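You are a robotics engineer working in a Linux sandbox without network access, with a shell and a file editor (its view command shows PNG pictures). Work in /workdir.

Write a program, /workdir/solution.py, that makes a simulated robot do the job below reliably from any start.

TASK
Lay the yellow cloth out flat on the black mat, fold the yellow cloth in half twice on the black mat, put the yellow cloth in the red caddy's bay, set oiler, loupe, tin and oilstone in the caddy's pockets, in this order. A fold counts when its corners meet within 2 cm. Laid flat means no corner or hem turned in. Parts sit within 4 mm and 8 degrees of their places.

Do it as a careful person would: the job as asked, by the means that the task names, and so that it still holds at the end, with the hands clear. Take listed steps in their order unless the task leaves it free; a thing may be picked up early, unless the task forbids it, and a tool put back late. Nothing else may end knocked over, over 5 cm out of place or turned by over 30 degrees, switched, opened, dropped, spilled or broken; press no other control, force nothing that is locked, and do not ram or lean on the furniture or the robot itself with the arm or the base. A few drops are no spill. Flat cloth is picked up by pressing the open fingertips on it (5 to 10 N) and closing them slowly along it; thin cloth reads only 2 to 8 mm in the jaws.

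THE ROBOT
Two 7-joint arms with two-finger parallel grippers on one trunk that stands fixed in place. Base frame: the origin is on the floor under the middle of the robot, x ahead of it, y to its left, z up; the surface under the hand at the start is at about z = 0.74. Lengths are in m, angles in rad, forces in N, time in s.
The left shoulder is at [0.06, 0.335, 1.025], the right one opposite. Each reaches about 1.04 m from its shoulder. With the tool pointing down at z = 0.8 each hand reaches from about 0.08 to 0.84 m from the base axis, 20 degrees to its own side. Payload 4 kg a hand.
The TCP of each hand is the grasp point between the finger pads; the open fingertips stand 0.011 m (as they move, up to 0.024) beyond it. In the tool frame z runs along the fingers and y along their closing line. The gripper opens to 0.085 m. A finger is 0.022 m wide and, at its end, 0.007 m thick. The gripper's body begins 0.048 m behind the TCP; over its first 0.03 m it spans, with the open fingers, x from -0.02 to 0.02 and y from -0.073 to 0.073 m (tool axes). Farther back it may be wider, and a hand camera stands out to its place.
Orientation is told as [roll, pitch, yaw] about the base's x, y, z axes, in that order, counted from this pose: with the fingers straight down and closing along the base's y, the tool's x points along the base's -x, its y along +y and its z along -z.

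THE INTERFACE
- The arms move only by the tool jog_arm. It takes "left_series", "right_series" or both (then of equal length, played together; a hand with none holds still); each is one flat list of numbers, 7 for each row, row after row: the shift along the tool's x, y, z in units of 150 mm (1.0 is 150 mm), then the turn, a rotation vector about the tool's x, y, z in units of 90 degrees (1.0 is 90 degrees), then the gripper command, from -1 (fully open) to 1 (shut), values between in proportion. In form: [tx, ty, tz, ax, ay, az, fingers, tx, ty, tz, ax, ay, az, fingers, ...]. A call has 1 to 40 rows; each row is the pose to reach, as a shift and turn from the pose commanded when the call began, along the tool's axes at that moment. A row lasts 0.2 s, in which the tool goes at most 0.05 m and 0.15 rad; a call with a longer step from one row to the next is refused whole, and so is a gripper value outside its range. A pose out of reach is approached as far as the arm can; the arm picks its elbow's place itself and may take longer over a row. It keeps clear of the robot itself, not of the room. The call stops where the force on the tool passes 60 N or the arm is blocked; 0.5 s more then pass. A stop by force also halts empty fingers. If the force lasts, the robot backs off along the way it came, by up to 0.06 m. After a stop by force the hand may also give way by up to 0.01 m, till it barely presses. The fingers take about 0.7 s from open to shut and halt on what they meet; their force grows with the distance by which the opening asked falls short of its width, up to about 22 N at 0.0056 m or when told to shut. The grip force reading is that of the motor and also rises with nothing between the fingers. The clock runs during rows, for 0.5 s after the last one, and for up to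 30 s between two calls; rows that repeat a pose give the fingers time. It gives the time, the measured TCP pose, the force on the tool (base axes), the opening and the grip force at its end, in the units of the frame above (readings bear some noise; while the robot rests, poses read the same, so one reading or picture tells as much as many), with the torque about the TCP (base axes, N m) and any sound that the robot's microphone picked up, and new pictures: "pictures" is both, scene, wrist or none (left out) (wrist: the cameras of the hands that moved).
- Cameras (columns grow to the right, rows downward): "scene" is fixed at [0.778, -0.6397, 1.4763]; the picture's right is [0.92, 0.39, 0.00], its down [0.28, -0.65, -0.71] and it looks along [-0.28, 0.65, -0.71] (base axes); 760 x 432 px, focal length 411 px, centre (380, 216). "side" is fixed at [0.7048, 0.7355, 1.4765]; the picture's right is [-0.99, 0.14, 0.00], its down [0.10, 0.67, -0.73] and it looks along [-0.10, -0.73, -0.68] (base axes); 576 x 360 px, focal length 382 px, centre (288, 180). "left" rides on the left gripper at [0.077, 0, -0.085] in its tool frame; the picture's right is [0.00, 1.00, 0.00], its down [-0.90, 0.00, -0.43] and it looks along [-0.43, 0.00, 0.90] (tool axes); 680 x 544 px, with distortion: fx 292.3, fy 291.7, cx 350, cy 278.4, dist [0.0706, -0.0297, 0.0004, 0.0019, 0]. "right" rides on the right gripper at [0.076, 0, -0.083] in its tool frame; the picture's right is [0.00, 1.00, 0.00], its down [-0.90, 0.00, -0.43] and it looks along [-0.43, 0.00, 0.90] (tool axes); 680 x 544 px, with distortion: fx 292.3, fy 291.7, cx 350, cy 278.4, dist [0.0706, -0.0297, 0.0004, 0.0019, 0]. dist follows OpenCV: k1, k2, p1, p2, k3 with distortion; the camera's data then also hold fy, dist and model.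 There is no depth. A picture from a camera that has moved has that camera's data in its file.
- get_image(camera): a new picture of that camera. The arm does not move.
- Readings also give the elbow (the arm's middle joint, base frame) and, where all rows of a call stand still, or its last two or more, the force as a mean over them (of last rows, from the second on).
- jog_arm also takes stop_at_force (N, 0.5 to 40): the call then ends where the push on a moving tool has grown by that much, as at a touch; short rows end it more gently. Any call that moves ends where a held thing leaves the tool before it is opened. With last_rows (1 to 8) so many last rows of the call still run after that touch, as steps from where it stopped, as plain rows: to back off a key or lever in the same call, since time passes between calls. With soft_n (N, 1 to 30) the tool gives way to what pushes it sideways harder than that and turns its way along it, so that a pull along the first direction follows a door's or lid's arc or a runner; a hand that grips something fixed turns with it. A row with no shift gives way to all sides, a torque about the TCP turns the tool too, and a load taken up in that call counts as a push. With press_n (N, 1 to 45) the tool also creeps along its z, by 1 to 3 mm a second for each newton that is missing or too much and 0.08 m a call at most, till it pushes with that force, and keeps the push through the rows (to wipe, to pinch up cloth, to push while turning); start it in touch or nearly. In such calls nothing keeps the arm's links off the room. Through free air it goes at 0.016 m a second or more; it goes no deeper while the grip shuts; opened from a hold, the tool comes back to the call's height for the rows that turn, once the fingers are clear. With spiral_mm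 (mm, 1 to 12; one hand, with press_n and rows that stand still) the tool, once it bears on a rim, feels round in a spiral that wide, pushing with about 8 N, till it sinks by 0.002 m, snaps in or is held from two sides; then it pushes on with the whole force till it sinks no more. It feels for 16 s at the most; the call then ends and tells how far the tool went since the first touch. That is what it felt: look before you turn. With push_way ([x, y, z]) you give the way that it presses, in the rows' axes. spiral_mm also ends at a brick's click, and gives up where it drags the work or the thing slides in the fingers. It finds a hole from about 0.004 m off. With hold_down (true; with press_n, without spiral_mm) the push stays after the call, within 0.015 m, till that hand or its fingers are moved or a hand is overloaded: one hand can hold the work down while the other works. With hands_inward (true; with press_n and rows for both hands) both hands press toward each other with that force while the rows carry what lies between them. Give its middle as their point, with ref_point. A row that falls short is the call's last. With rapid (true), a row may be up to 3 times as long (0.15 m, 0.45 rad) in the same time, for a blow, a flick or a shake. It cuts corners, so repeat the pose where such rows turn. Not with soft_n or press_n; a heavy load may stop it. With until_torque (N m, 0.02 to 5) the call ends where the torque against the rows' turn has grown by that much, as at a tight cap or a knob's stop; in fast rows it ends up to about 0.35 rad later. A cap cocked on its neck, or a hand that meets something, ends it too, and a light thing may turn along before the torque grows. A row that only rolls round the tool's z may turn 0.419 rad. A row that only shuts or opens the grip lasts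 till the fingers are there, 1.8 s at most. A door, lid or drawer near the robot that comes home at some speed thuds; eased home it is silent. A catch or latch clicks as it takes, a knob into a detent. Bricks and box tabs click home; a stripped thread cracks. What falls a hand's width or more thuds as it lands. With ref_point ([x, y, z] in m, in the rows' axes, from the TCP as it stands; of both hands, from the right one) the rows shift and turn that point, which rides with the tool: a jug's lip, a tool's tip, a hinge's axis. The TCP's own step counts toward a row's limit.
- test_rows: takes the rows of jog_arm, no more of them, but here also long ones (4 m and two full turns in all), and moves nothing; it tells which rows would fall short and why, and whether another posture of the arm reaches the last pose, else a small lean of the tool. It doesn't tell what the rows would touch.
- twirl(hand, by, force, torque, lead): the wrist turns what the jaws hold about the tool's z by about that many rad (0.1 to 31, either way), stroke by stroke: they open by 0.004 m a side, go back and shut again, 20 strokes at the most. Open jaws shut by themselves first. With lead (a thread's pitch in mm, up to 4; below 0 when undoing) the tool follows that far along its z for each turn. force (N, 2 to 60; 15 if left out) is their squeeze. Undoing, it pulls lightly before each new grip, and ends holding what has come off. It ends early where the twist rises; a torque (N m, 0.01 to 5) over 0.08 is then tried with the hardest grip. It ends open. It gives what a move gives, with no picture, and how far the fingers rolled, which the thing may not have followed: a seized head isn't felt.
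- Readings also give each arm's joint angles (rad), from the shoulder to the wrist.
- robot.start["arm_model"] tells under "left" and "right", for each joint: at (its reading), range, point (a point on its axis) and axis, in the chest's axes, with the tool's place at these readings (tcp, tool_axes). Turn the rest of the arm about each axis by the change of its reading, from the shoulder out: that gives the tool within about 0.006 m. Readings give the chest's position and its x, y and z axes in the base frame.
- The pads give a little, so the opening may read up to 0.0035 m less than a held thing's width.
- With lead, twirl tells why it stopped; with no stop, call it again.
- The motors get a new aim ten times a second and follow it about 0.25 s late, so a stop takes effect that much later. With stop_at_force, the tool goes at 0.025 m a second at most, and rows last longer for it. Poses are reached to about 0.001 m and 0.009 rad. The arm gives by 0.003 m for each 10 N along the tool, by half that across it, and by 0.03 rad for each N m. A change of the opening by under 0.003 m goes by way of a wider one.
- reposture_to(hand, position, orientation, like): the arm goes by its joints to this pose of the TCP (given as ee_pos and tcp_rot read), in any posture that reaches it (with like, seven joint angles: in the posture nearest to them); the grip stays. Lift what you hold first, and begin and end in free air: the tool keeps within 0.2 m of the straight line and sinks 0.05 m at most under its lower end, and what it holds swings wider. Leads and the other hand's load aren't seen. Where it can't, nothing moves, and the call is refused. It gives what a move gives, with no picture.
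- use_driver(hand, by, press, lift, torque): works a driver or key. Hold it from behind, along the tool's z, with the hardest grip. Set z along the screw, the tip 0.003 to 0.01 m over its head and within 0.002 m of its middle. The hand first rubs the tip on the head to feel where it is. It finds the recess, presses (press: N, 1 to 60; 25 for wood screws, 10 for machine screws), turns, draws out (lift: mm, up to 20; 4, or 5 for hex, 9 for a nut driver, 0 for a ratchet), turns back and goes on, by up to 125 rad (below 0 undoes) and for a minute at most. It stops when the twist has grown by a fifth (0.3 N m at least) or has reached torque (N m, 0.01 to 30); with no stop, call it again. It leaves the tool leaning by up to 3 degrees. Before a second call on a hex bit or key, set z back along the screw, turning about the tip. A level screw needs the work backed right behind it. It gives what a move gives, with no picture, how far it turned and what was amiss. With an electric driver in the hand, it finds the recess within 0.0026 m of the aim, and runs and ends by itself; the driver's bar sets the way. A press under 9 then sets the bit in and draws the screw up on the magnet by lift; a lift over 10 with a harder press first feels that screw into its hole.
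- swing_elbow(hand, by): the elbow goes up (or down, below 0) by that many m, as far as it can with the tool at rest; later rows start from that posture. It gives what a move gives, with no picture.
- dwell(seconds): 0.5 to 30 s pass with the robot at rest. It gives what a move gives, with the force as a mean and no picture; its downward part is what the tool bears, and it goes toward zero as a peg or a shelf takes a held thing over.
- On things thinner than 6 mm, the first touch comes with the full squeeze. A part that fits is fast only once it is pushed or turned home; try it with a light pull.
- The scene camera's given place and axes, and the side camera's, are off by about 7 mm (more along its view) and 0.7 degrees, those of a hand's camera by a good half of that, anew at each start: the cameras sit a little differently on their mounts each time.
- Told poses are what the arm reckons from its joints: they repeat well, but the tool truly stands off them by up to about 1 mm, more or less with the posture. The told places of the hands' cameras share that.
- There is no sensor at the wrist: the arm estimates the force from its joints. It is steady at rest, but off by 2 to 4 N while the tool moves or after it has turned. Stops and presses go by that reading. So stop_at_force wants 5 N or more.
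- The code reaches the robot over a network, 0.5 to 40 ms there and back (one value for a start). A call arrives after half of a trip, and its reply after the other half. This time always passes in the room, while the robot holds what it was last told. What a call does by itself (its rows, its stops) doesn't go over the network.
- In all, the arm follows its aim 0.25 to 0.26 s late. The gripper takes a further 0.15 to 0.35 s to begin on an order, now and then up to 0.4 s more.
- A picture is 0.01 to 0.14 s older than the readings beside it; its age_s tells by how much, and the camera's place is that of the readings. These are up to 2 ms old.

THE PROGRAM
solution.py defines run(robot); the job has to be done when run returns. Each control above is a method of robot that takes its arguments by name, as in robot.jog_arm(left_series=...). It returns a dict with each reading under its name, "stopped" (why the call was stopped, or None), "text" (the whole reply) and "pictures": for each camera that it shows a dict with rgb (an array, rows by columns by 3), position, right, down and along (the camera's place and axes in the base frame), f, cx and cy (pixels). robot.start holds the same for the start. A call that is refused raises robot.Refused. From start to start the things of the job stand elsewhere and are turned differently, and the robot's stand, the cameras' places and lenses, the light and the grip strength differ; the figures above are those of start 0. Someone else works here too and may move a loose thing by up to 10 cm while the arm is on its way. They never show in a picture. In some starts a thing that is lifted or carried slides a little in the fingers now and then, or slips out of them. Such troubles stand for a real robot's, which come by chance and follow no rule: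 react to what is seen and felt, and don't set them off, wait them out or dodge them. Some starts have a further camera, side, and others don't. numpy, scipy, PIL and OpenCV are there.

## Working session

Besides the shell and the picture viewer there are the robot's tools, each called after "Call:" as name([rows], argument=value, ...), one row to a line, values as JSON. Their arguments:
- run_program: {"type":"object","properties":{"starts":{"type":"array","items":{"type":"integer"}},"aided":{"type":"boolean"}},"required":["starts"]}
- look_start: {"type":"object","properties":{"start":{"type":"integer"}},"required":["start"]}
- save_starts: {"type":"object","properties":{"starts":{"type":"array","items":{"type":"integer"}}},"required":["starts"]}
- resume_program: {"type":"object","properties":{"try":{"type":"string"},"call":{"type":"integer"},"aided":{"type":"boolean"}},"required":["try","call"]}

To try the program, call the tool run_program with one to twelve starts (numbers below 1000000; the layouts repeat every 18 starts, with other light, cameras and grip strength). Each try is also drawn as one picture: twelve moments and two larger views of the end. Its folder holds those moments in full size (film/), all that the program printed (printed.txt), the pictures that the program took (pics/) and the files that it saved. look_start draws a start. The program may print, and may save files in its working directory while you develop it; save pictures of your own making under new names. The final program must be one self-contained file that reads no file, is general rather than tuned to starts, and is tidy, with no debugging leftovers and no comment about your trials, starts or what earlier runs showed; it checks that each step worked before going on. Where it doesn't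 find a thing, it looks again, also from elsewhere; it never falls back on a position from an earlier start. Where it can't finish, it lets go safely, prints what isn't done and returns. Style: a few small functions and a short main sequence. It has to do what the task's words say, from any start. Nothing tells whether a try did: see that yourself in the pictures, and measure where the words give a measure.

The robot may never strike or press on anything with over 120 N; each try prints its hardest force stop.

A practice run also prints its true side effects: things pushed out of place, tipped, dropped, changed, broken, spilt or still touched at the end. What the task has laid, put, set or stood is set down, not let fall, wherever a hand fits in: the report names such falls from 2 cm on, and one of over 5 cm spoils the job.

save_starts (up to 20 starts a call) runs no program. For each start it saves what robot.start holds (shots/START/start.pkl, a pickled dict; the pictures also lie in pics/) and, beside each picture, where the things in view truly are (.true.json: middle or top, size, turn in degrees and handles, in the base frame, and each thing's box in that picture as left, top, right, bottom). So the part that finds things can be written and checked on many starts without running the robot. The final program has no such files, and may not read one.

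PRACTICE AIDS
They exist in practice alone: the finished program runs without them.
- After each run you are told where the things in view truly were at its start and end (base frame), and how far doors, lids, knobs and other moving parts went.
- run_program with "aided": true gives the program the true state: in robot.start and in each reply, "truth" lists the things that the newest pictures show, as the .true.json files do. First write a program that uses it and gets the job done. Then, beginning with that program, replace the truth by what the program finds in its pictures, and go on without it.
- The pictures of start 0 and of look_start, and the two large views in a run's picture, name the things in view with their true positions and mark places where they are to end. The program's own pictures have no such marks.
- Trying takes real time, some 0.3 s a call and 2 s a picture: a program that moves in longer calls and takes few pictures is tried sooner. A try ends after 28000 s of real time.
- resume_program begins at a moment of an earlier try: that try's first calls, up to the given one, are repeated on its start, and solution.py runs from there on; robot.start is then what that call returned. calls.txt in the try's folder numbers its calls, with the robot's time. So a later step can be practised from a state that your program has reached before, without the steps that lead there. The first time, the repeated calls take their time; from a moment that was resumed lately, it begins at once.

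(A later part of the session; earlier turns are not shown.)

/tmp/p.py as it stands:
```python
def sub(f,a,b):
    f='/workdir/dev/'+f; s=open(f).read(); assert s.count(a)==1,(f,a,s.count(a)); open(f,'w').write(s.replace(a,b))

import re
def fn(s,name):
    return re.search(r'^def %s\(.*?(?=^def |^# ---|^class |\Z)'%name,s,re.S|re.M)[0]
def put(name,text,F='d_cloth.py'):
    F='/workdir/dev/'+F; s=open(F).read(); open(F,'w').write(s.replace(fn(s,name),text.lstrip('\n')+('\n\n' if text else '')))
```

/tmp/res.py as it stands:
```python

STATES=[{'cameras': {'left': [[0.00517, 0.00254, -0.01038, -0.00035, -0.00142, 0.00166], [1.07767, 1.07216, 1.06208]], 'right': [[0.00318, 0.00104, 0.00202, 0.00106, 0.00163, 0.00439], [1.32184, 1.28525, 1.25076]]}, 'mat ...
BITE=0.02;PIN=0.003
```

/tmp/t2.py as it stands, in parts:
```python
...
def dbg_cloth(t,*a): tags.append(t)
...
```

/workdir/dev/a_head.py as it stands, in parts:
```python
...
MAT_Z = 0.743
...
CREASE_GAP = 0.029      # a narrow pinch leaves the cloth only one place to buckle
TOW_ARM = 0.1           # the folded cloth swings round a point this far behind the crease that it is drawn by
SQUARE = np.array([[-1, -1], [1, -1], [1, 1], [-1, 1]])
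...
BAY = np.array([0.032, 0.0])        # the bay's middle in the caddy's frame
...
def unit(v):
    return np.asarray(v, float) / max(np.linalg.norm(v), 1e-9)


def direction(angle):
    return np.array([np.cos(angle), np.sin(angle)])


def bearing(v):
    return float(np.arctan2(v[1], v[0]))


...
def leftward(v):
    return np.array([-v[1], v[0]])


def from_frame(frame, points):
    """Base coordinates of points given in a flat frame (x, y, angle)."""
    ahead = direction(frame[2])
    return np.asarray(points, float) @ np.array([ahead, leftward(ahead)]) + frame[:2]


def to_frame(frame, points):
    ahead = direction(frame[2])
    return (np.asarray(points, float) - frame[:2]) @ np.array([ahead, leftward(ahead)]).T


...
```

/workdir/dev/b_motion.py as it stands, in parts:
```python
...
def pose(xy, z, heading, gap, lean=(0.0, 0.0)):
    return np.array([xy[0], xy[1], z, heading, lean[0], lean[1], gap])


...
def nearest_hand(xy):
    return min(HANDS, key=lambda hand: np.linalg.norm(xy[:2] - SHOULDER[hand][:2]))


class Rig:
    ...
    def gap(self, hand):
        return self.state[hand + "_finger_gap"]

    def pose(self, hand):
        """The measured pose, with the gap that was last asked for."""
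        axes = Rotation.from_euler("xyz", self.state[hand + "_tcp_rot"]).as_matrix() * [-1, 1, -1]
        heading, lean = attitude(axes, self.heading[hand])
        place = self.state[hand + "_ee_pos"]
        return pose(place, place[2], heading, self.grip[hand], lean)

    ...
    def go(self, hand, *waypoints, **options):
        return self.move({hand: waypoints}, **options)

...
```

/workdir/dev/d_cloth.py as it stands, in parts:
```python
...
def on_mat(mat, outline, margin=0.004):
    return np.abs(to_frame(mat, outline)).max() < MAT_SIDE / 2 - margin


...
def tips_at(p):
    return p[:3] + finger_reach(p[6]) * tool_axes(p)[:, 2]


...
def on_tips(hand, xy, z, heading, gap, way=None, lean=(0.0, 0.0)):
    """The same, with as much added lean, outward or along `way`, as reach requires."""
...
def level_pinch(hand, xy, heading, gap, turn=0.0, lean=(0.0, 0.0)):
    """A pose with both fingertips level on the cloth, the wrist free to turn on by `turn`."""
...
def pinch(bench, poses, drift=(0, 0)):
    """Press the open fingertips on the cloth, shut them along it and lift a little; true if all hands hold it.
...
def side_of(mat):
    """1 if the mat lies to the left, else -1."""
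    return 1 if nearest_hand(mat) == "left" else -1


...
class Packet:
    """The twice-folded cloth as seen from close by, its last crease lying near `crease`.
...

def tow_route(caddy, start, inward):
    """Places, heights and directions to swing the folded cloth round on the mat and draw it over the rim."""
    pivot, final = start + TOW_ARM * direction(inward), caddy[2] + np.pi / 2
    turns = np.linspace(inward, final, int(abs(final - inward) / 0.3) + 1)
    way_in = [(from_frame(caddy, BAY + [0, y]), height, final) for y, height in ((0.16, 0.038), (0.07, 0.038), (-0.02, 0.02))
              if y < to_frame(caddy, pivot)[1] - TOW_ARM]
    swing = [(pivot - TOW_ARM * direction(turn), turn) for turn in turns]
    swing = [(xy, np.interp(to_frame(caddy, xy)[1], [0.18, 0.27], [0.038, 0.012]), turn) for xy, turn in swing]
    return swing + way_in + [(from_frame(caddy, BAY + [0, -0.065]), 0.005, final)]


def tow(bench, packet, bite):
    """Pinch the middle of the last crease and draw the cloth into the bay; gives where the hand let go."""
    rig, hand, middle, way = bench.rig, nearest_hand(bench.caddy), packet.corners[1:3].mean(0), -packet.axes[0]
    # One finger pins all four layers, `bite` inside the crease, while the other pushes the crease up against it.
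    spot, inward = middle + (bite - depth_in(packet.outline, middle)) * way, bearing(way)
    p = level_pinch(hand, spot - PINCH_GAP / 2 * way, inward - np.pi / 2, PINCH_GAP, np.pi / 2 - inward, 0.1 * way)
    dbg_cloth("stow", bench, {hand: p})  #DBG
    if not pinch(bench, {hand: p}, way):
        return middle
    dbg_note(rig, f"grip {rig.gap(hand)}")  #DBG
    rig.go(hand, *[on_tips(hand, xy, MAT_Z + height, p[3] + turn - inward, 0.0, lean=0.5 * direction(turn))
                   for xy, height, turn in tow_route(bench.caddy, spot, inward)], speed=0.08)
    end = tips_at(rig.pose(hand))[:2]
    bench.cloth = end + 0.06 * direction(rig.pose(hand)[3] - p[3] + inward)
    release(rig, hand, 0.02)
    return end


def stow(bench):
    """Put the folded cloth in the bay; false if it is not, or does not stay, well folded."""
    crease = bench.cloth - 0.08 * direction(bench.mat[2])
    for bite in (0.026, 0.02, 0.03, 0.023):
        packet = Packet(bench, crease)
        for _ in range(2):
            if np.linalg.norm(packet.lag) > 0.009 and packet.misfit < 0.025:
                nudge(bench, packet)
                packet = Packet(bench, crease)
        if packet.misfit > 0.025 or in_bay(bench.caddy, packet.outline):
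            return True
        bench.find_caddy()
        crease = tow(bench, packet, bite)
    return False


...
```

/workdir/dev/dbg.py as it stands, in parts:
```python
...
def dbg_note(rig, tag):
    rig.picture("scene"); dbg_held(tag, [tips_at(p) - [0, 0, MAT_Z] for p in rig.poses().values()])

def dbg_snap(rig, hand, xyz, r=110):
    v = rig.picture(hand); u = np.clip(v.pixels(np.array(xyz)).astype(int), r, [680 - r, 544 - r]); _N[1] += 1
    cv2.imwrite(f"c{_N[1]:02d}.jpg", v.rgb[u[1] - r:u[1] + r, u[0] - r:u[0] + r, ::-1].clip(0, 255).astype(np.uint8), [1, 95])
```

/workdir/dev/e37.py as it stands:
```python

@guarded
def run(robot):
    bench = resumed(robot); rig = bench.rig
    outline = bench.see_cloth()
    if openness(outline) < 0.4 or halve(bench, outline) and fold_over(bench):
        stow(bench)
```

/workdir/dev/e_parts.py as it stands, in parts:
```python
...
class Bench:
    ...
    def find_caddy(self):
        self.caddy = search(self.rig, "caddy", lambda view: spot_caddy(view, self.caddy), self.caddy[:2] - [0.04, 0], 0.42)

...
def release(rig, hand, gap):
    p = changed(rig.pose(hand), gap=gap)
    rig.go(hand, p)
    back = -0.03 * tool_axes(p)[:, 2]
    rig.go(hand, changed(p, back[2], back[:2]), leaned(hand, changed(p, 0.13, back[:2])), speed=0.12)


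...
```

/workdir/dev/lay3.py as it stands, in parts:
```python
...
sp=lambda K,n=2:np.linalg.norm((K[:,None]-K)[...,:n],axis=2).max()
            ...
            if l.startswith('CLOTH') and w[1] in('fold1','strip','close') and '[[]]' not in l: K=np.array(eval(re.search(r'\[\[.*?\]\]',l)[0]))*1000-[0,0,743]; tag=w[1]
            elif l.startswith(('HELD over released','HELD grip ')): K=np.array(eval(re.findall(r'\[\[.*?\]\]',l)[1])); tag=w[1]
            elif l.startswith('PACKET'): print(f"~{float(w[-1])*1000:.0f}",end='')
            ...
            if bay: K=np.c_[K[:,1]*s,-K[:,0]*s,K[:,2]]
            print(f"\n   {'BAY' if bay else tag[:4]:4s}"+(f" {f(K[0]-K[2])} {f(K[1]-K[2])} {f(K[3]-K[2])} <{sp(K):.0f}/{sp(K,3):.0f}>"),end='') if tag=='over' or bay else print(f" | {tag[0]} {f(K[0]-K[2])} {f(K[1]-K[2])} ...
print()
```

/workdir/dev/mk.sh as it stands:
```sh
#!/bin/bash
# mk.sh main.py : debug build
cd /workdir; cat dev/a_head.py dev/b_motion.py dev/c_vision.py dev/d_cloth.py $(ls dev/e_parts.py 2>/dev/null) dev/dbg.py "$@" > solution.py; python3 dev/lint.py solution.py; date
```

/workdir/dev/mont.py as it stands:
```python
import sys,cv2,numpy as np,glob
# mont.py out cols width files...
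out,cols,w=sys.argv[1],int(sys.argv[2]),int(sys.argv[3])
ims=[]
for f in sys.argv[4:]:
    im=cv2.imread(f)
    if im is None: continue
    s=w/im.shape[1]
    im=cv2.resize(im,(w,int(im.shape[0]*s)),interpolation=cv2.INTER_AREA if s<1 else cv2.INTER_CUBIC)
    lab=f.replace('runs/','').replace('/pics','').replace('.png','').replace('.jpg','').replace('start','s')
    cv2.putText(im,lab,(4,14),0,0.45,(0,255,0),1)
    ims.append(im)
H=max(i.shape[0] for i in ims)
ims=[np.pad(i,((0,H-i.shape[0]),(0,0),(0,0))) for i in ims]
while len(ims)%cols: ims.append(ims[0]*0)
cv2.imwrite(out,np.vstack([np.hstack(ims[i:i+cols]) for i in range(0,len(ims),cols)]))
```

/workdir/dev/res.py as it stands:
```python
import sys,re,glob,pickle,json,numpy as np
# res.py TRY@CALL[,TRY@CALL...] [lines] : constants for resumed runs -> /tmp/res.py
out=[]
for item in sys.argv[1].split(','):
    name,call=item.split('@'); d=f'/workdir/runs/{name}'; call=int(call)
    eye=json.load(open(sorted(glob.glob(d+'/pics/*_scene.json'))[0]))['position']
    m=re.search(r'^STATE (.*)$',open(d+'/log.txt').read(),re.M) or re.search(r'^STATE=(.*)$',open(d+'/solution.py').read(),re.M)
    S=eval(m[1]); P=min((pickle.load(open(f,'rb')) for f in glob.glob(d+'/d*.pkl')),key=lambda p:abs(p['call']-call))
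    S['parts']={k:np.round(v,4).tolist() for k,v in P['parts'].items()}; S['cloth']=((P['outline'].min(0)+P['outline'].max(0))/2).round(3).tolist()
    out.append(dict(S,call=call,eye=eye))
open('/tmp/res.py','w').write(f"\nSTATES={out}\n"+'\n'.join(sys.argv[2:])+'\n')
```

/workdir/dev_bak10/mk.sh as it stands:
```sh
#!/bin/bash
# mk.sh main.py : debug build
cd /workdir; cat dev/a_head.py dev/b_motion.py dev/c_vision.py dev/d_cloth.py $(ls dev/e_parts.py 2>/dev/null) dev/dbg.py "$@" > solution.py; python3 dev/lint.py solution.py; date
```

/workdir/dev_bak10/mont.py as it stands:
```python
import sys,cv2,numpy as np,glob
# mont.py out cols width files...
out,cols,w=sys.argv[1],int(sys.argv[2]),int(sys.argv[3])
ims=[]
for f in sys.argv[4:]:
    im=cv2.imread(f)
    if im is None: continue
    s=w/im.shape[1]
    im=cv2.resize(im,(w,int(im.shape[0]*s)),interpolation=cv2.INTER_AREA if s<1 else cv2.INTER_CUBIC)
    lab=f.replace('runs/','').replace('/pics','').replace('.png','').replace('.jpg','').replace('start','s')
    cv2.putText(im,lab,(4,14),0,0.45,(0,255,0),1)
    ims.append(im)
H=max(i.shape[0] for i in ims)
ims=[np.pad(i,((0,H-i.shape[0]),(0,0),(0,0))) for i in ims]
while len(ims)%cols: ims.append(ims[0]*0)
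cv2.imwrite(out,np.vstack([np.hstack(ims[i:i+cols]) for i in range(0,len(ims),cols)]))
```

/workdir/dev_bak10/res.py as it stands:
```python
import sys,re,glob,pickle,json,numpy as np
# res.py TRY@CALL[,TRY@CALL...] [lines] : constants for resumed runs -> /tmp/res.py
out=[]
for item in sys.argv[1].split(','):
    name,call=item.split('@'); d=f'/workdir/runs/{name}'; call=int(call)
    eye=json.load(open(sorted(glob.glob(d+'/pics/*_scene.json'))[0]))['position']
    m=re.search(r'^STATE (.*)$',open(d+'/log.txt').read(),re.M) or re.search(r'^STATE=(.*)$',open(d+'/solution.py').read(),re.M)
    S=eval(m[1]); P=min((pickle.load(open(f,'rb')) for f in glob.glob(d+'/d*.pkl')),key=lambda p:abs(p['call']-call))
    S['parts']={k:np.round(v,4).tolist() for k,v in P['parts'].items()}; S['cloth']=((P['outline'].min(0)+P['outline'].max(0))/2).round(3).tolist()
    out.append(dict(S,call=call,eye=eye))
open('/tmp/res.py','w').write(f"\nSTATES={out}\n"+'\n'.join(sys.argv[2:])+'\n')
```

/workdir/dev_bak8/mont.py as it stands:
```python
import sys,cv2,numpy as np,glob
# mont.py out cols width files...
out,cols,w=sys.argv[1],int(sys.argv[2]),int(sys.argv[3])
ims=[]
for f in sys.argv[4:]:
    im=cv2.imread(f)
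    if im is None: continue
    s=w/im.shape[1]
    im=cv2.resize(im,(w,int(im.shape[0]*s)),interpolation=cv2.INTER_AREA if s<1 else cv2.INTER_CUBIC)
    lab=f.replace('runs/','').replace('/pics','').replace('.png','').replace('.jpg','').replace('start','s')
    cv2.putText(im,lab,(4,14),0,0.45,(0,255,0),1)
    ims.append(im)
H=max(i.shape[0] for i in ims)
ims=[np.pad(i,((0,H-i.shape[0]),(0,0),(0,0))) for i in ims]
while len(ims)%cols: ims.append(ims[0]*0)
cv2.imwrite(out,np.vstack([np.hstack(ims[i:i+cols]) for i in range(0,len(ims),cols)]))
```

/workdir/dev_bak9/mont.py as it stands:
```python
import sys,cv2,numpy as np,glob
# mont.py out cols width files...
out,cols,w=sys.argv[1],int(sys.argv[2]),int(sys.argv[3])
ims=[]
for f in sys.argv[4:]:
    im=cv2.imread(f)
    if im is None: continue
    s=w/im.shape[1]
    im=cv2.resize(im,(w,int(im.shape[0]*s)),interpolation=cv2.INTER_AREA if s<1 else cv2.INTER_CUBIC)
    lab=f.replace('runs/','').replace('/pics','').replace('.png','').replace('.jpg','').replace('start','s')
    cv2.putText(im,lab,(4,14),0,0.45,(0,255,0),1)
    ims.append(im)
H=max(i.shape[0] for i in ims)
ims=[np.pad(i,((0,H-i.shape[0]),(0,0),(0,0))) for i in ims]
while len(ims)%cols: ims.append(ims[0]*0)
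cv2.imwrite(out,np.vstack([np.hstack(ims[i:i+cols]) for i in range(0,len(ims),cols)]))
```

View /workdir/start0/pics/000_scene.png

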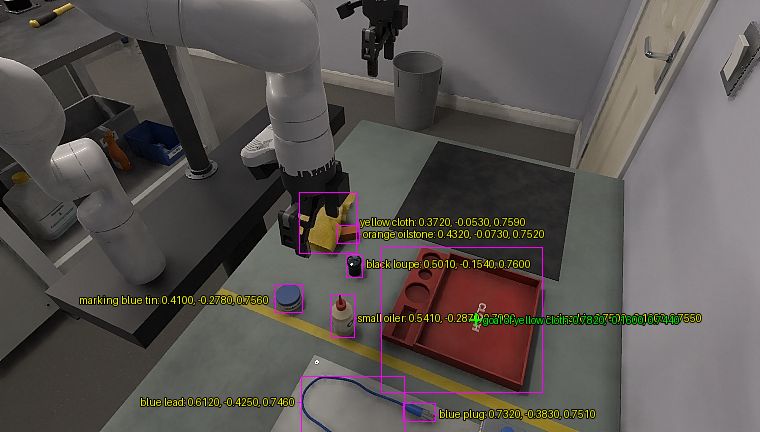

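```bash
cd /workdir; python3 - <<'E'
exec(open('/tmp/p.py').read())
put('tow_route','''
def tow_route(caddy, start, inward):
    """Places, heights and directions that draw the folded cloth along an arc, over the rim and squarely into the bay."""
    first, last = start + TOW_ARM * direction(inward), from_frame(caddy, BAY)
    route = [(first, turn) for turn in np.arange(inward, caddy[2] + np.pi / 4, 0.3)]
    for part in np.linspace(0.125, 1, 8):
        middle = first + part * (last - first) - 0.8 * part * (1 - part) * leftward(last - first)
        route.append((middle, caddy[2] + (0.5 + part) * np.pi / 2))
    route = [(middle - TOW_ARM * direction(turn), turn) for middle, turn in route]
    return [(xy, np.interp(to_frame(caddy, xy)[1], [-0.062, 0.03, 0.18, 0.27], [0.005, TOW_H, TOW_H, 0.015]), turn) for xy, turn in route]
''')
put('tow','''
def tow(bench, packet, bite):
    """Pinch the corner where both creases meet and draw the cloth into the bay; gives where its last crease then lies."""
    rig, hand, way = bench.rig, nearest_hand(bench.caddy), -unit(packet.axes.sum(0))
    spot, inward = packet.outline[np.argmin(packet.outline @ way)] + bite * way, bearing(way)
    spot = packet.corners[2] + (spot - packet.corners[2]) @ way * way
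    p = level_pinch(hand, spot, inward, 2 * bite + 0.03, 0.75 * np.pi - inward, GRIP_LEAN * way)
    dbg_cloth("stow", bench, {hand: p})  #DBG
    if not pinch(bench, {hand: p}):
        return packet.corners[1:3].mean(0)
    dbg_note(rig, f"grip {rig.gap(hand)}"); dbg_snap(rig, hand, tips_at(rig.pose(hand)), 200)  #DBG
    rig.go(hand, *[on_tips(hand, xy, MAT_Z + height, p[3] + turn - inward, 0.0, lean=TOW_LEAN * direction(turn))
                   for xy, height, turn in tow_route(bench.caddy, spot, inward)], speed=0.08)
    end, turn = tips_at(rig.pose(hand))[:2], rig.pose(hand)[3] - p[3] + inward
    bench.cloth = end + TOW_ARM * direction(turn)
    release(rig, hand, 0.025)
    return end + 0.07 * direction(turn + side_of(bench.mat) * np.pi / 4)
''')
put('stow','''
def stow(bench):
    """Put the folded cloth in the bay; false if it is not, or does not stay, well folded."""
    crease = bench.cloth - 0.08 * direction(bench.mat[2])
    for bite in (BITE, BITE + 0.004, BITE + 0.008):
        packet = Packet(bench, crease)
        if packet.misfit > 0.025 or not on_mat(bench.mat, bench.cloth):
            return True
        bench.find_caddy()
        crease = tow(bench, packet, bite)
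    return False
''')
sub('a_head.py','TOW_ARM = 0.1           # the folded cloth swings round a point this far behind the crease that it is drawn by','TOW_ARM = 0.088         # from the corner that the folded cloth is drawn by to its middle')
E
python3 dev/res.py 111_start38@103 "BITE=0.01; TOW_H=0.042; GRIP_LEAN=0.2; TOW_LEAN=0.3"; dev/mk.sh /tmp/res.py dev/e37.py; grep -n "def release" -A12 dev/e_parts.py; cat dev/seq.py
```

```text
UNDEFINED stand_back in put_cloth_away
unused: ['nudge', 'in_bay', 'put_cloth_away', 'set_part', 'STATES']
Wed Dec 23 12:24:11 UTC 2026
213:def release(rig, hand, gap):
214-    p = changed(rig.pose(hand), gap=gap)
215-    rig.go(hand, p)
216-    back = -0.03 * tool_axes(p)[:, 2]
217-    rig.go(hand, changed(p, back[2], back[:2]), leaned(hand, changed(p, 0.13, back[:2])), speed=0.12)
218-
219-
220-def lift_needed(obstacles, hand, part, p):
221-    """How far this pose must be raised for the hand and the part that it holds to be clear."""
222-    held = part_balls(part, [*tips_at(p)[:2], p[3] + np.pi / 2], tips_at(p)[2] + part.bite - part.level)
223-    balls = np.vstack([body(hand, changed(p, gap=part.sides[0])), held])
224-    return next((lift for lift in np.arange(0, 0.12, 0.005) if clearance(balls + [0, 0, lift, 0], obstacles) > 0.003), 0.12)
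225-
import sys,glob,cv2,numpy as np
# seq.py width cols dirs... : one block of rows per try
w,cols=int(sys.argv[1]),int(sys.argv[2]); rows=[]
for d in sys.argv[3:]:
    d,_,k=d.partition(':')
    fs=sorted(glob.glob(f'/workdir/runs/{d}/d*.jpg'))
    if k: fs=eval(f'fs[{k}]')
    ims=[cv2.resize(cv2.imread(f),(w,w),interpolation=cv2.INTER_AREA) for f in fs]
    for f,i in zip(fs,ims): cv2.putText(i,d.split('start')[1]+'/'+f[-6:-4],(2,11),0,0.4,(0,255,0),1)
    while len(ims)%cols: ims.append(ims[0]*0)
    rows+=[np.hstack(ims[i:i+cols]) for i in range(0,len(ims),cols)]
cv2.imwrite('/tmp/m.png',np.vstack(rows))
```

Call:
resume_program(try="111_start38", call=103, aided=true)

```text
start 38: the program ran to its end; ended at 286 s after 19 calls; force stops 0; side effects: none; picture: runs/115_start38/film.png
truly, at the start (base frame, m): yellow cloth middle [0.334, -0.142, 0.759], its own corners [[0.244, -0.186, 0.741], [0.286, -0.104, 0.741], [0.374, -0.102, 0.798], [0.284, -0.217, 0.747]], 23% lying open; black mat top [0.67, 0.145, 0.743], turned -90.0 degrees; red caddy's bay top [0.732, -0.21, 0.744], turned -90.0 degrees; black loupe middle [0.393, -0.063, 0.76], turned 61.0 degrees; small oiler middle [0.48, -0.301, 0.799], turned 100.0 degrees; marking blue tin middle [0.507, -0.151, 0.756], turned 82.0 degrees; orange oilstone middle [0.417, -0.225, 0.752], turned -25.0 degrees; red caddy middle [0.7, -0.21, 0.755], turned -90.0 degrees
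truly, at the end (base frame, m): yellow cloth middle [0.739, -0.217, 0.749], its own corners [[0.684, -0.137, 0.75], [0.671, -0.15, 0.747], [0.672, -0.142, 0.745], [0.675, -0.156, 0.751]], 26% lying open; black mat top [0.67, 0.145, 0.743], turned -90.0 degrees; red caddy's bay top [0.732, -0.21, 0.744], turned -90.0 degrees; black loupe middle [0.393, -0.063, 0.76], turned 61.0 degrees; small oiler middle [0.48, -0.301, 0.799], turned 100.0 degrees; marking blue tin middle [0.507, -0.151, 0.756], turned 82.0 degrees; orange oilstone middle [0.417, -0.225, 0.752], turned -25.0 degrees; red caddy middle [0.7, -0.21, 0.755], turned -90.0 degrees; blue plug middle [0.682, -0.433, 0.751], turned -90.0 degrees; blue lead middle [0.562, -0.475, 0.746]; blue plug middle [0.682, -0.517, 0.751], turned -90.0 degrees; yellow plug middle [0.682, -0.583, 0.751], turned -90.0 degrees
```

```bash
cd /workdir; python3 dev/lay3.py 115; ls runs/115*/ runs/115*/pics; python3 dev/mont.py /tmp/m.png 4 400 runs/115*/[cd]*.jpg
```

```text
 | c -4,13 11,-1 -7,3 <21/21>~22 g<20>
   BAY  -14,-3 5,-12 -8,1 <21/21>~21
runs/115_start38/:
c03.jpg
calls.txt
d01.jpg
d01.pkl
d02.jpg
d02.pkl
d04.jpg
d04.pkl
film
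film.png
log.txt
pics
printed.txt
solution.py

runs/115_start38/pics:
135_left.json
135_left.png
136_scene.json
136_scene.png
138_left.json
138_left.png
140_left.json
140_left.png
142_right.json
142_right.png
149_scene.json
149_scene.png
150_right.json
150_right.png
156_right.json
156_right.png
```

View /tmp/m.png

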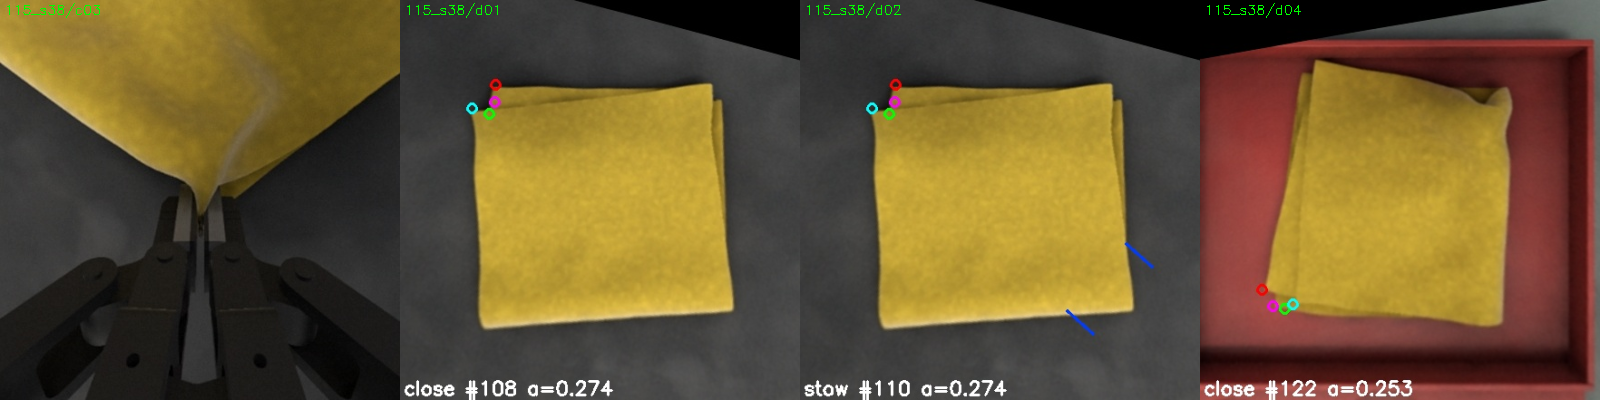

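```bash
cd /workdir; python3 - <<'E'
exec(open('/tmp/p.py').read())
sub('d_cloth.py',"    end, turn = tips_at(rig.pose(hand))[:2], rig.pose(hand)[3] - p[3] + inward\n","    dbg_note(rig, f\"towed {rig.gap(hand)}\")  #DBG\n    end, turn = tips_at(rig.pose(hand))[:2], rig.pose(hand)[3] - p[3] + inward\n")
s=open('dev/lay3.py').read()
s=s.replace("'HELD grip ')","'HELD grip ','HELD towed')").replace("if tag=='close' else f\" g<{sp(K):.0f}>\"","if tag in('close','grip') else ''").replace("{'BAY' if bay else tag[:4]:4s}","{'BAY' if bay and tag=='close' else tag[:4]:4s}")
open('dev/lay3.py','w').write(s)
E
python3 dev/res.py 111_start38@103 "BITE=0.019; TOW_H=0.042; GRIP_LEAN=0.2; TOW_LEAN=0.3"; dev/mk.sh /tmp/res.py dev/e37.py; python3 dev/lay3.py 115
```

```text
UNDEFINED stand_back in put_cloth_away
unused: ['nudge', 'in_bay', 'put_cloth_away', 'set_part', 'STATES']
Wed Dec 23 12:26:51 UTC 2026
 | c -4,13 11,-1 -7,3 <21/21>~22 | g -7,6 11,-3 -8,3 <20/20>
   BAY  -14,-3 5,-12 -8,1 <21/21>~21
```

Call:
resume_program(try="111_start38", call=103, aided=true)

```text
start 38: the program ran to its end; ended at 288 s after 21 calls; force stops 0; side effects: none; picture: runs/116_start38/film.png
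truly, at the start (base frame, m): yellow cloth middle [0.334, -0.142, 0.759], its own corners [[0.244, -0.186, 0.741], [0.286, -0.104, 0.741], [0.374, -0.102, 0.798], [0.284, -0.217, 0.747]], 23% lying open; black mat top [0.67, 0.145, 0.743], turned -90.0 degrees; red caddy's bay top [0.732, -0.21, 0.744], turned -90.0 degrees; black loupe middle [0.393, -0.063, 0.76], turned 61.0 degrees; small oiler middle [0.48, -0.301, 0.799], turned 100.0 degrees; marking blue tin middle [0.507, -0.151, 0.756], turned 82.0 degrees; orange oilstone middle [0.417, -0.225, 0.752], turned -25.0 degrees; red caddy middle [0.7, -0.21, 0.755], turned -90.0 degrees
truly, at the end (base frame, m): yellow cloth middle [0.748, -0.221, 0.754], its own corners [[0.71, -0.135, 0.745], [0.698, -0.148, 0.747], [0.696, -0.141, 0.745], [0.696, -0.15, 0.749]], 23% lying open; black mat top [0.67, 0.145, 0.743], turned -90.0 degrees; red caddy's bay top [0.732, -0.21, 0.744], turned -90.0 degrees; black loupe middle [0.393, -0.063, 0.76], turned 61.0 degrees; small oiler middle [0.48, -0.301, 0.799], turned 100.0 degrees; marking blue tin middle [0.507, -0.151, 0.756], turned 82.0 degrees; orange oilstone middle [0.417, -0.225, 0.752], turned -25.0 degrees; red caddy middle [0.7, -0.21, 0.755], turned -90.0 degrees; blue plug middle [0.682, -0.433, 0.751], turned -90.0 degrees; blue lead middle [0.562, -0.475, 0.746]; blue plug middle [0.682, -0.517, 0.751], turned -90.0 degrees; yellow plug middle [0.682, -0.583, 0.751], turned -90.0 degrees
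```

```bash
cd /workdir; python3 dev/res.py 111_start38@103 "BITE=0.002; TOW_H=0.042; GRIP_LEAN=0.2; TOW_LEAN=0.3"; dev/mk.sh /tmp/res.py dev/e37.py
```

```text
UNDEFINED stand_back in put_cloth_away
unused: ['nudge', 'in_bay', 'put_cloth_away', 'set_part', 'STATES']
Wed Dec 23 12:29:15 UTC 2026
```

Call:
resume_program(try="111_start38", call=103, aided=true)

```text
start 38: the program ran to its end; ended at 282 s after 20 calls; force stops 0; side effects: none; picture: runs/117_start38/film.png
truly, at the start (base frame, m): yellow cloth middle [0.334, -0.142, 0.759], its own corners [[0.244, -0.186, 0.741], [0.286, -0.104, 0.741], [0.374, -0.102, 0.798], [0.284, -0.217, 0.747]], 23% lying open; black mat top [0.67, 0.145, 0.743], turned -90.0 degrees; red caddy's bay top [0.732, -0.21, 0.744], turned -90.0 degrees; black loupe middle [0.393, -0.063, 0.76], turned 61.0 degrees; small oiler middle [0.48, -0.301, 0.799], turned 100.0 degrees; marking blue tin middle [0.507, -0.151, 0.756], turned 82.0 degrees; orange oilstone middle [0.417, -0.225, 0.752], turned -25.0 degrees; red caddy middle [0.7, -0.21, 0.755], turned -90.0 degrees
truly, at the end (base frame, m): yellow cloth middle [0.73, -0.207, 0.749], its own corners [[0.682, -0.125, 0.752], [0.667, -0.137, 0.747], [0.668, -0.13, 0.745], [0.669, -0.141, 0.751]], 26% lying open; black mat top [0.67, 0.145, 0.743], turned -90.0 degrees; red caddy's bay top [0.732, -0.21, 0.744], turned -90.0 degrees; black loupe middle [0.393, -0.063, 0.76], turned 61.0 degrees; small oiler middle [0.48, -0.301, 0.799], turned 100.0 degrees; marking blue tin middle [0.507, -0.151, 0.756], turned 82.0 degrees; orange oilstone middle [0.417, -0.225, 0.752], turned -25.0 degrees; red caddy middle [0.7, -0.21, 0.755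], turned -90.0 degrees; blue plug middle [0.682, -0.433, 0.751], turned -90.0 degrees; blue lead middle [0.562, -0.475, 0.746]; blue plug middle [0.682, -0.517, 0.751], turned -90.0 degrees; yellow plug middle [0.682, -0.583, 0.751], turned -90.0 degrees
```

```bash
cd /workdir; python3 dev/lay3.py 116; python3 dev/lay3.py 117; grep -h "HELD" runs/11[567]*/log.txt | cut -c1-80; python3 dev/mont.py /tmp/m.png 4 350 runs/11[67]*/[cd]0[3-9].jpg
```

```text
 | c -4,13 11,-1 -7,3 <21/21>~22 | g -8,7 11,-3 -8,2 <21/22>
   towe -10,1 6,-13 -7,-1 <21/22>
   BAY  -9,0 6,-14 -7,-2 <21/21>~21
 | c -4,13 11,-1 -7,3 <21/21>~24 | g -5,9 11,-2 -7,2 <19/20>
   towe -10,-1 6,-13 -7,1 <20/20>
   BAY  -11,-1 5,-14 -7,1 <21/21>~20
HELD grip 0.0028 [[451, 450, 246], [640, 94, 16]] [[763, 221, 2], [744, 227, 3],
HELD grip 0.0036 [[450, 458, 246], [646, 100, 14]] [[764, 222, 2], [745, 227, 3]
HELD towed 0.0032 [[450, 458, 246], [795, -274, 9]] [[709, -135, 2], [697, -148,
HELD grip 0.002 [[449, 442, 245], [636, 85, 16]] [[765, 224, 3], [747, 228, 2], 
HELD towed 0.002 [[449, 442, 245], [794, -275, 8]] [[681, -124, 8], [667, -137, 
```

View /tmp/m.png

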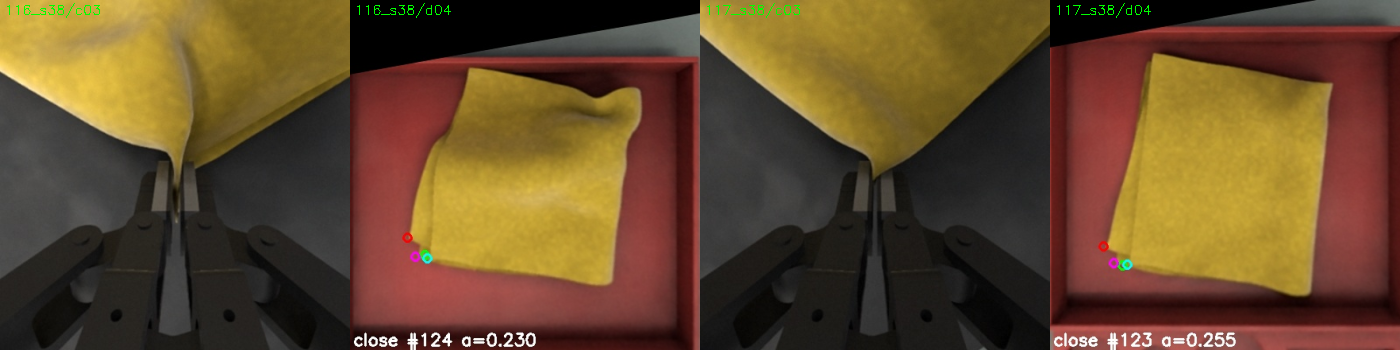

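```bash
cd /workdir; python3 dev/res.py 111_start38@103 "BITE=0.003; TOW_H=0.11; GRIP_LEAN=0.2; TOW_LEAN=0.2"; dev/mk.sh /tmp/res.py dev/e37.py
```

```text
UNDEFINED stand_back in put_cloth_away
unused: ['nudge', 'in_bay', 'put_cloth_away', 'set_part', 'STATES']
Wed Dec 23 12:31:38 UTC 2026
```

Call:
resume_program(try="111_start38", call=103, aided=true)

```text
start 38: the program ran to its end; ended at 286 s after 20 calls; force stops 0; side effects: none; picture: runs/118_start38/film.png
truly, at the start (base frame, m): yellow cloth middle [0.334, -0.142, 0.759], its own corners [[0.244, -0.186, 0.741], [0.286, -0.104, 0.741], [0.374, -0.102, 0.798], [0.284, -0.217, 0.747]], 23% lying open; black mat top [0.67, 0.145, 0.743], turned -90.0 degrees; red caddy's bay top [0.732, -0.21, 0.744], turned -90.0 degrees; black loupe middle [0.393, -0.063, 0.76], turned 61.0 degrees; small oiler middle [0.48, -0.301, 0.799], turned 100.0 degrees; marking blue tin middle [0.507, -0.151, 0.756], turned 82.0 degrees; orange oilstone middle [0.417, -0.225, 0.752], turned -25.0 degrees; red caddy middle [0.7, -0.21, 0.755], turned -90.0 degrees
truly, at the end (base frame, m): yellow cloth middle [0.732, -0.21, 0.75], its own corners [[0.675, -0.131, 0.749], [0.664, -0.146, 0.747], [0.666, -0.136, 0.745], [0.665, -0.148, 0.75]], 26% lying open; black mat top [0.67, 0.145, 0.743], turned -90.0 degrees; red caddy's bay top [0.732, -0.21, 0.744], turned -90.0 degrees; black loupe middle [0.393, -0.063, 0.76], turned 61.0 degrees; small oiler middle [0.48, -0.301, 0.799], turned 100.0 degrees; marking blue tin middle [0.507, -0.151, 0.756], turned 82.0 degrees; orange oilstone middle [0.417, -0.225, 0.752], turned -25.0 degrees; red caddy middle [0.7, -0.21, 0.755], turned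 -90.0 degrees; blue plug middle [0.682, -0.433, 0.751], turned -90.0 degrees; blue lead middle [0.562, -0.475, 0.746]; blue plug middle [0.682, -0.517, 0.751], turned -90.0 degrees; yellow plug middle [0.682, -0.583, 0.751], turned -90.0 degrees
```

```bash
cd /workdir; python3 dev/lay3.py 118; grep -h "HELD" runs/118*/log.txt | cut -c1-180; python3 dev/mont.py /tmp/m.png 4 350 runs/118*/[cd]0[3-9].jpg
```

```text
 | c -4,13 11,-1 -7,3 <21/21>~24 | g -5,10 11,-2 -7,2 <20/20>
   towe -12,1 5,-9 -10,1 <20/20>
   BAY  -12,1 5,-9 -10,2 <20/20>~20
HELD grip 0.002 [[450, 444, 245], [636, 89, 16]] [[765, 224, 3], [747, 228, 2], [754, 226, 1], [749, 236, 5]]
HELD towed 0.002 [[450, 444, 245], [794, -275, 7]] [[674, -131, 6], [664, -146, 4], [665, -136, 2], [664, -148, 7]]
```

View /tmp/m.png

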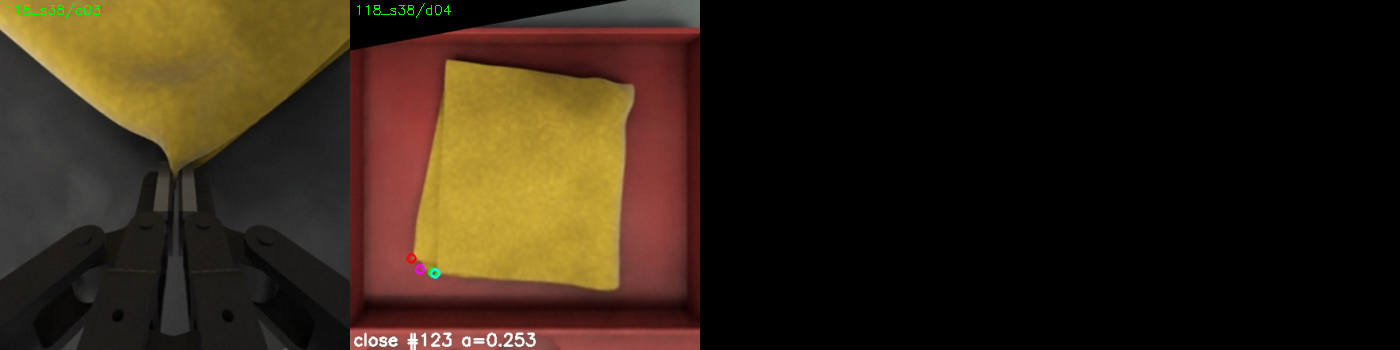

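```bash
cd /workdir; cat dev/stripf.py; cat dev/off.py; python3 dev/stripf.py 108 111 114 2>&1 | tail -70
```

```text
exec(open('/workdir/dev/off.py').read())
P=[p for p in pickle.load(open('/tmp/packs.pkl','rb')) if p['tag']=='strip' and p['mat'][1]>0]
R=[]
for p in P:
    K=p['K'][:,:2]*1000; o=p['outline']; F=sides_of(p['flat'])*1000; S=sides_of(o)*1000; L,W=(276,296) if F[0]+F[2]<F[1]+F[3] else (296,276)
    c=corners_of(o); h,lack=hem_corners(o); u=unit(h[2]-h[3]); ang=np.degrees(wrap(bearing(c[2]-c[1])-bearing(c[2]-c[3])-np.pi/2))
    R.append((np.linalg.norm(K[3]-K[2]),f"{p['run'][:3]+p['run'][9:]:6s} L{L} near %3d,%3d far %3d,%3d"%(*(K[1]-K[0]).round(),*(K[3]-K[2]).round())+f" | flat {(F-[L,W,L,W]).round().astype(int)} w {S[1]-W/2:5.1f} len {S[2]-L:5.1f} lack {(lack[1:]*1000).round().astype(int)} ang {ang:.1f} a {openness(o):.3f}"))
for r in sorted(R): print(r[1])
# offline helpers
import json,glob,os,sys,re
import cv2,numpy as np
src=''.join(open('/workdir/dev/'+f).read() for f in ('a_head.py','b_motion.py','c_vision.py','d_cloth.py','e_parts.py') if os.path.exists('/workdir/dev/'+f))
exec(src)
def dbg(*a): pass
def load(f,*cam):
    d=json.load(open(f[:-4]+'.json')); d['rgb']=np.ascontiguousarray(cv2.imread(f)[...,::-1]); return View(d,*cam)
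def truth0(s):
    th={}
    for f in glob.glob(f'/workdir/shots/{s%18}/pics/*.true.json'):
        for t in json.load(open(f))['things']: th[t['name']]=t
    return th
def mounts(run):
    L=open(f'/workdir/runs/{run}/log.txt').read()
    return dict(zip(HANDS,[np.array(eval(x)[:6]) for x in re.findall(r'^mount (\[.*?\])',L,re.M)]))
import pickle
def calib(run,h):
    f=f'/workdir/runs/{run}/calib_{h}.pkl'
    if not os.path.exists(f):
        fs=[x for x in sorted(glob.glob(f'/workdir/runs/{run}/pics/*_{h}.png')) if not os.path.basename(x).startswith('000')][:4]
        t=np.r_[truth0(int(run.split('start')[1]))['black mat']['top'][:2],0]
        m,mat=fit_mount([load(x) for x in fs],t+[0.003,0.003,0])
        grey=np.median([load(x).sample(Plan(mat,0.14,MAT_Z,0.005).points) for x in fs],axis=(0,1,2))
        pickle.dump((m,mat,grey),open(f,'wb'))
    return pickle.load(open(f,'rb'))
def st(run):
    L=open(f'/workdir/runs/{run}/log.txt').read(); return eval(re.search(r'^STATE (.*)$',L,re.M)[1])
def vw(run,f):
    f=glob.glob(f'/workdir/runs/{run}/pics/{f}*.png')[0] if '/' not in f else f
    h=f.split('_')[-1][:-4]
    return load(f,*[np.array(x) for x in st(run)['cameras'].get(h,())])
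def dbg_part(*a): pass
OILER,LOUPE,TIN,OILSTONE=PARTS; LAST=[]
def dbg_cloth(*a): pass
NM={"oiler": "small oiler", "loupe": "black loupe", "tin": "marking blue tin", "oilstone": "orange oilstone"}
def bench_of(s):
    t=truth0(s); b=Bench.__new__(Bench); b.mat=np.r_[t['black mat']['top'][:2],0]; b.caddy=b.mat+[0.03,-0.355,0]
    b.parts={p:np.r_[t[NM[p.name]]['centre'][:2],np.radians(t[NM[p.name]].get('turn',0))] for p in PARTS if NM[p.name] in t}
    return b
10850  L296 near   3,  4 far   3,  2 | flat [ 0 -5 -4  1] w  -0.1 len  -0.0 lack [1 5 4] ang 2.0 a 0.518
10116  L276 near  -2, 16 far  -4,  3 | flat [-3  0 -6 -6] w  -0.6 len  -2.3 lack [1 5 2] ang 2.2 a 0.502
1029   L296 near  -3,  2 far   0,  5 | flat [-4 -4 -4 -1] w   3.1 len   2.5 lack [1 4 1] ang 0.6 a 0.517
1006   L276 near  10,  5 far   1,  5 | flat [-5 -1 -8 -1] w   1.7 len   3.6 lack [ 2  5 13] ang -1.3 a 0.527
10114  L296 near  -4,  1 far  -4,  4 | flat [-2 -3  1 -9] w   2.9 len   4.6 lack [0 0 2] ang 0.2 a 0.514
10849  L296 near   4,  5 far   4,  4 | flat [-4 -6  1 -4] w   2.0 len   3.8 lack [1 3 2] ang -1.5 a 0.486
10117  L276 near   1,  4 far  -3,  5 | flat [ 1 -3 -5 -2] w  -0.1 len   0.4 lack [1 7 2] ang 3.1 a 0.519
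1009   L296 near   4,  6 far   0,  6 | flat [ 0 -8 -5 -3] w   0.8 len   1.3 lack [0 5 6] ang 0.5 a 0.522
1020   L276 near -18, 16 far   6,  0 | flat [-4 -2 -4 -2] w  -5.0 len  -2.0 lack [ 8  4 10] ang -3.4 a 0.492
0997   L276 near   4,  9 far   2,  6 | flat [-1  0 -2 -1] w   2.6 len   0.5 lack [2 3 4] ang 1.4 a 0.521
10838  L296 near   7,  3 far   2,  6 | flat [ 1  0 -3 -5] w   2.2 len   3.3 lack [1 2 6] ang -0.7 a 0.519
10847  L276 near  10, 11 far   6,  3 | flat [-1 -5 -4  1] w   0.8 len   0.1 lack [ 3  6 11] ang -0.1 a 0.514
10116  L276 near   1,  3 far  -7,  1 | flat [-3  0 -6  1] w  -2.0 len   5.4 lack [0 5 1] ang 0.9 a 0.516
10844  L276 near   5, -2 far   1,  7 | flat [-4  1  0  1] w   2.5 len   2.8 lack [3 1 1] ang -0.1 a 0.516
1001   L276 near   3,  3 far   3,  7 | flat [ 3 -6  3 -9] w   3.3 len   5.9 lack [2 1 6] ang -1.3 a 0.525
1003   L296 near   8, 12 far   7,  3 | flat [ 0 -2 -2 -7] w   2.0 len  -0.3 lack [ 1  2 10] ang 0.1 a 0.517
1026   L276 near   6, 14 far   3,  7 | flat [-4 -4 -7 -5] w   1.7 len  -0.2 lack [1 7 7] ang -0.5 a 0.516
1014   L296 near   4,  5 far   6,  6 | flat [-5 -7  1 -6] w   3.7 len   4.2 lack [2 1 4] ang -2.1 a 0.501
10115  L276 near -18, 13 far  -8,  3 | flat [ 0  2 -2 -1] w  -1.0 len   3.6 lack [1 4 4] ang -0.1 a 0.520
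1014   L276 near   5, 10 far   7,  5 | flat [-1 -1 -1 -3] w   3.2 len   2.8 lack [1 2 3] ang -0.1 a 0.518
1019   L276 near   2,  6 far   1,  9 | flat [-7 -2 -6  4] w   2.0 len   1.2 lack [0 3 4] ang 0.1 a 0.518
10851  L296 near  -3, -2 far  -6,  7 | flat [ 0 -6 -3 -1] w  -1.4 len   1.8 lack [1 8 2] ang 2.1 a 0.510
10111  L276 near   3,  5 far   5,  8 | flat [-1 -7 -1 -4] w   2.1 len   2.2 lack [2 1 5] ang 0.5 a 0.518
1002   L276 near   5, 10 far   3,  9 | flat [-4 -2 -3  0] w   2.4 len   0.4 lack [2 1 6] ang 1.5 a 0.519
10849  L296 near  -7,  1 far  -9,  4 | flat [-1 -1 -4 -1] w  -5.7 len  10.8 lack [1 6 2] ang -0.3 a 0.519
10938  L276 near  -7, -3 far  -9,  4 | flat [-3 -7  1 -3] w  -6.3 len   8.6 lack [3 9 3] ang 1.1 a 0.517
10110  L276 near  -5, 18 far  -6,  8 | flat [ 0  0 -2 -1] w  -3.8 len   6.0 lack [4 6 2] ang -0.1 a 0.497
11038  L276 near  -7, -2 far  -8,  6 | flat [-4 -8  1 -1] w  -6.3 len   9.9 lack [ 1 11  2] ang 0.2 a 0.511
1008   L276 near   2,  0 far   1, 10 | flat [-4 -4 -1 -2] w   2.3 len   2.6 lack [0 2 3] ang -0.0 a 0.514
10838  L276 near  -8, -2 far  -8,  7 | flat [-3 -6  0 -3] w  -6.4 len   9.3 lack [ 1 12  2] ang 0.2 a 0.513
10836  L276 near   2, -6 far -11,  6 | flat [-1  6 -3 -6] w   2.1 len  -1.9 lack [2 7 4] ang 0.8 a 0.512
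1005   L296 near  -2, -1 far -12, -6 | flat [ 1 -6 -6  0] w  -2.2 len   3.5 lack [0 8 3] ang 1.2 a 0.511
1023   L276 near   9, 22 far  12,  8 | flat [-7 -5 -4 -6] w   1.9 len   2.6 lack [ 1  3 13] ang -1.3 a 0.503
1019   L276 near  10, 22 far  11, 10 | flat [-8 -7 -1 -7] w  -0.1 len   3.4 lack [ 2  3 13] ang 0.0 a 0.514
10113  L276 near -16, 11 far -12,  9 | flat [ 1 -3 -9 -9] w  -5.9 len   7.8 lack [ 1 12  2] ang 2.1 a 0.514
10852  L276 near  -5,  0 far -15,  3 | flat [-6 -8 -5 -4] w  -2.5 len   9.3 lack [1 5 2] ang -1.0 a 0.515
1017   L296 near  -1,  1 far -14, -7 | flat [ 6 -1 -6 -1] w  -0.0 len   6.5 lack [0 2 0] ang 0.1 a 0.517
10216  L296 near  -2,  1 far -13,  9 | flat [-10 -15 -12  -3] w  -7.7 len   4.3 lack [0 6 2] ang 1.8 a 0.509
10844  L296 near  14,  8 far  11,-12 | flat [-1 -8 -1 -7] w -15.7 len  -0.1 lack [ 9 13  8] ang 4.2 a 0.513
10010  L296 near   3,  9 far   5, 18 | flat [-3 -3 -2 -2] w  -0.3 len   4.2 lack [1 3 1] ang 0.3 a 0.513
10852  L296 near  -4,-18 far  -7,-18 | flat [-2 -9 -6 -7] w  -2.3 len   1.9 lack [0 2 6] ang -0.8 a 0.498
1028   L276 near  12,  0 far   6,-20 | flat [-2 -1 -7 -1] w   3.4 len   2.1 lack [ 0 10  5] ang -0.3 a 0.519
1000   L276 near   3,  4 far  15, 17 | flat [-8 -9 -6 -3] w   0.0 len  -1.8 lack [0 1 6] ang 1.3 a 0.500
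1025   L276 near   7,-13 far  14,-19 | flat [-11 -15  -4  -3] w  -0.6 len  -5.6 lack [ 5 18  2] ang 5.8 a 0.527
10110  L276 near  19,  5 far  15,-23 | flat [-2 -6 -6 -7] w   3.8 len  -0.5 lack [ 7 21  4] ang 1.7 a 0.522
10840  L296 near  19,  5 far  22,-17 | flat [-7 -4 -4 -4] w -10.1 len  17.7 lack [ 4 20  4] ang -2.7 a 0.530
1010   L276 near  10,  5 far  25, 14 | flat [-4  0  0 -2] w  -3.4 len   8.8 lack [6 3 8] ang -3.3 a 0.519
10847  L296 near -12,  6 far -20, 21 | flat [ 0 -8  0 -5] w   3.2 len  -3.5 lack [ 0 21  0] ang 4.5 a 0.526
1006   L296 near   6, 17 far  -6, 31 | flat [-3 -9 -5 -4] w  15.2 len  -3.7 lack [1 7 4] ang -0.8 a 0.539
10850  L296 near -18,-10 far -19, 28 | flat [-3 -2 -2 -2] w  12.4 len  -2.5 lack [ 0 24  7] ang -0.3 a 0.501
```

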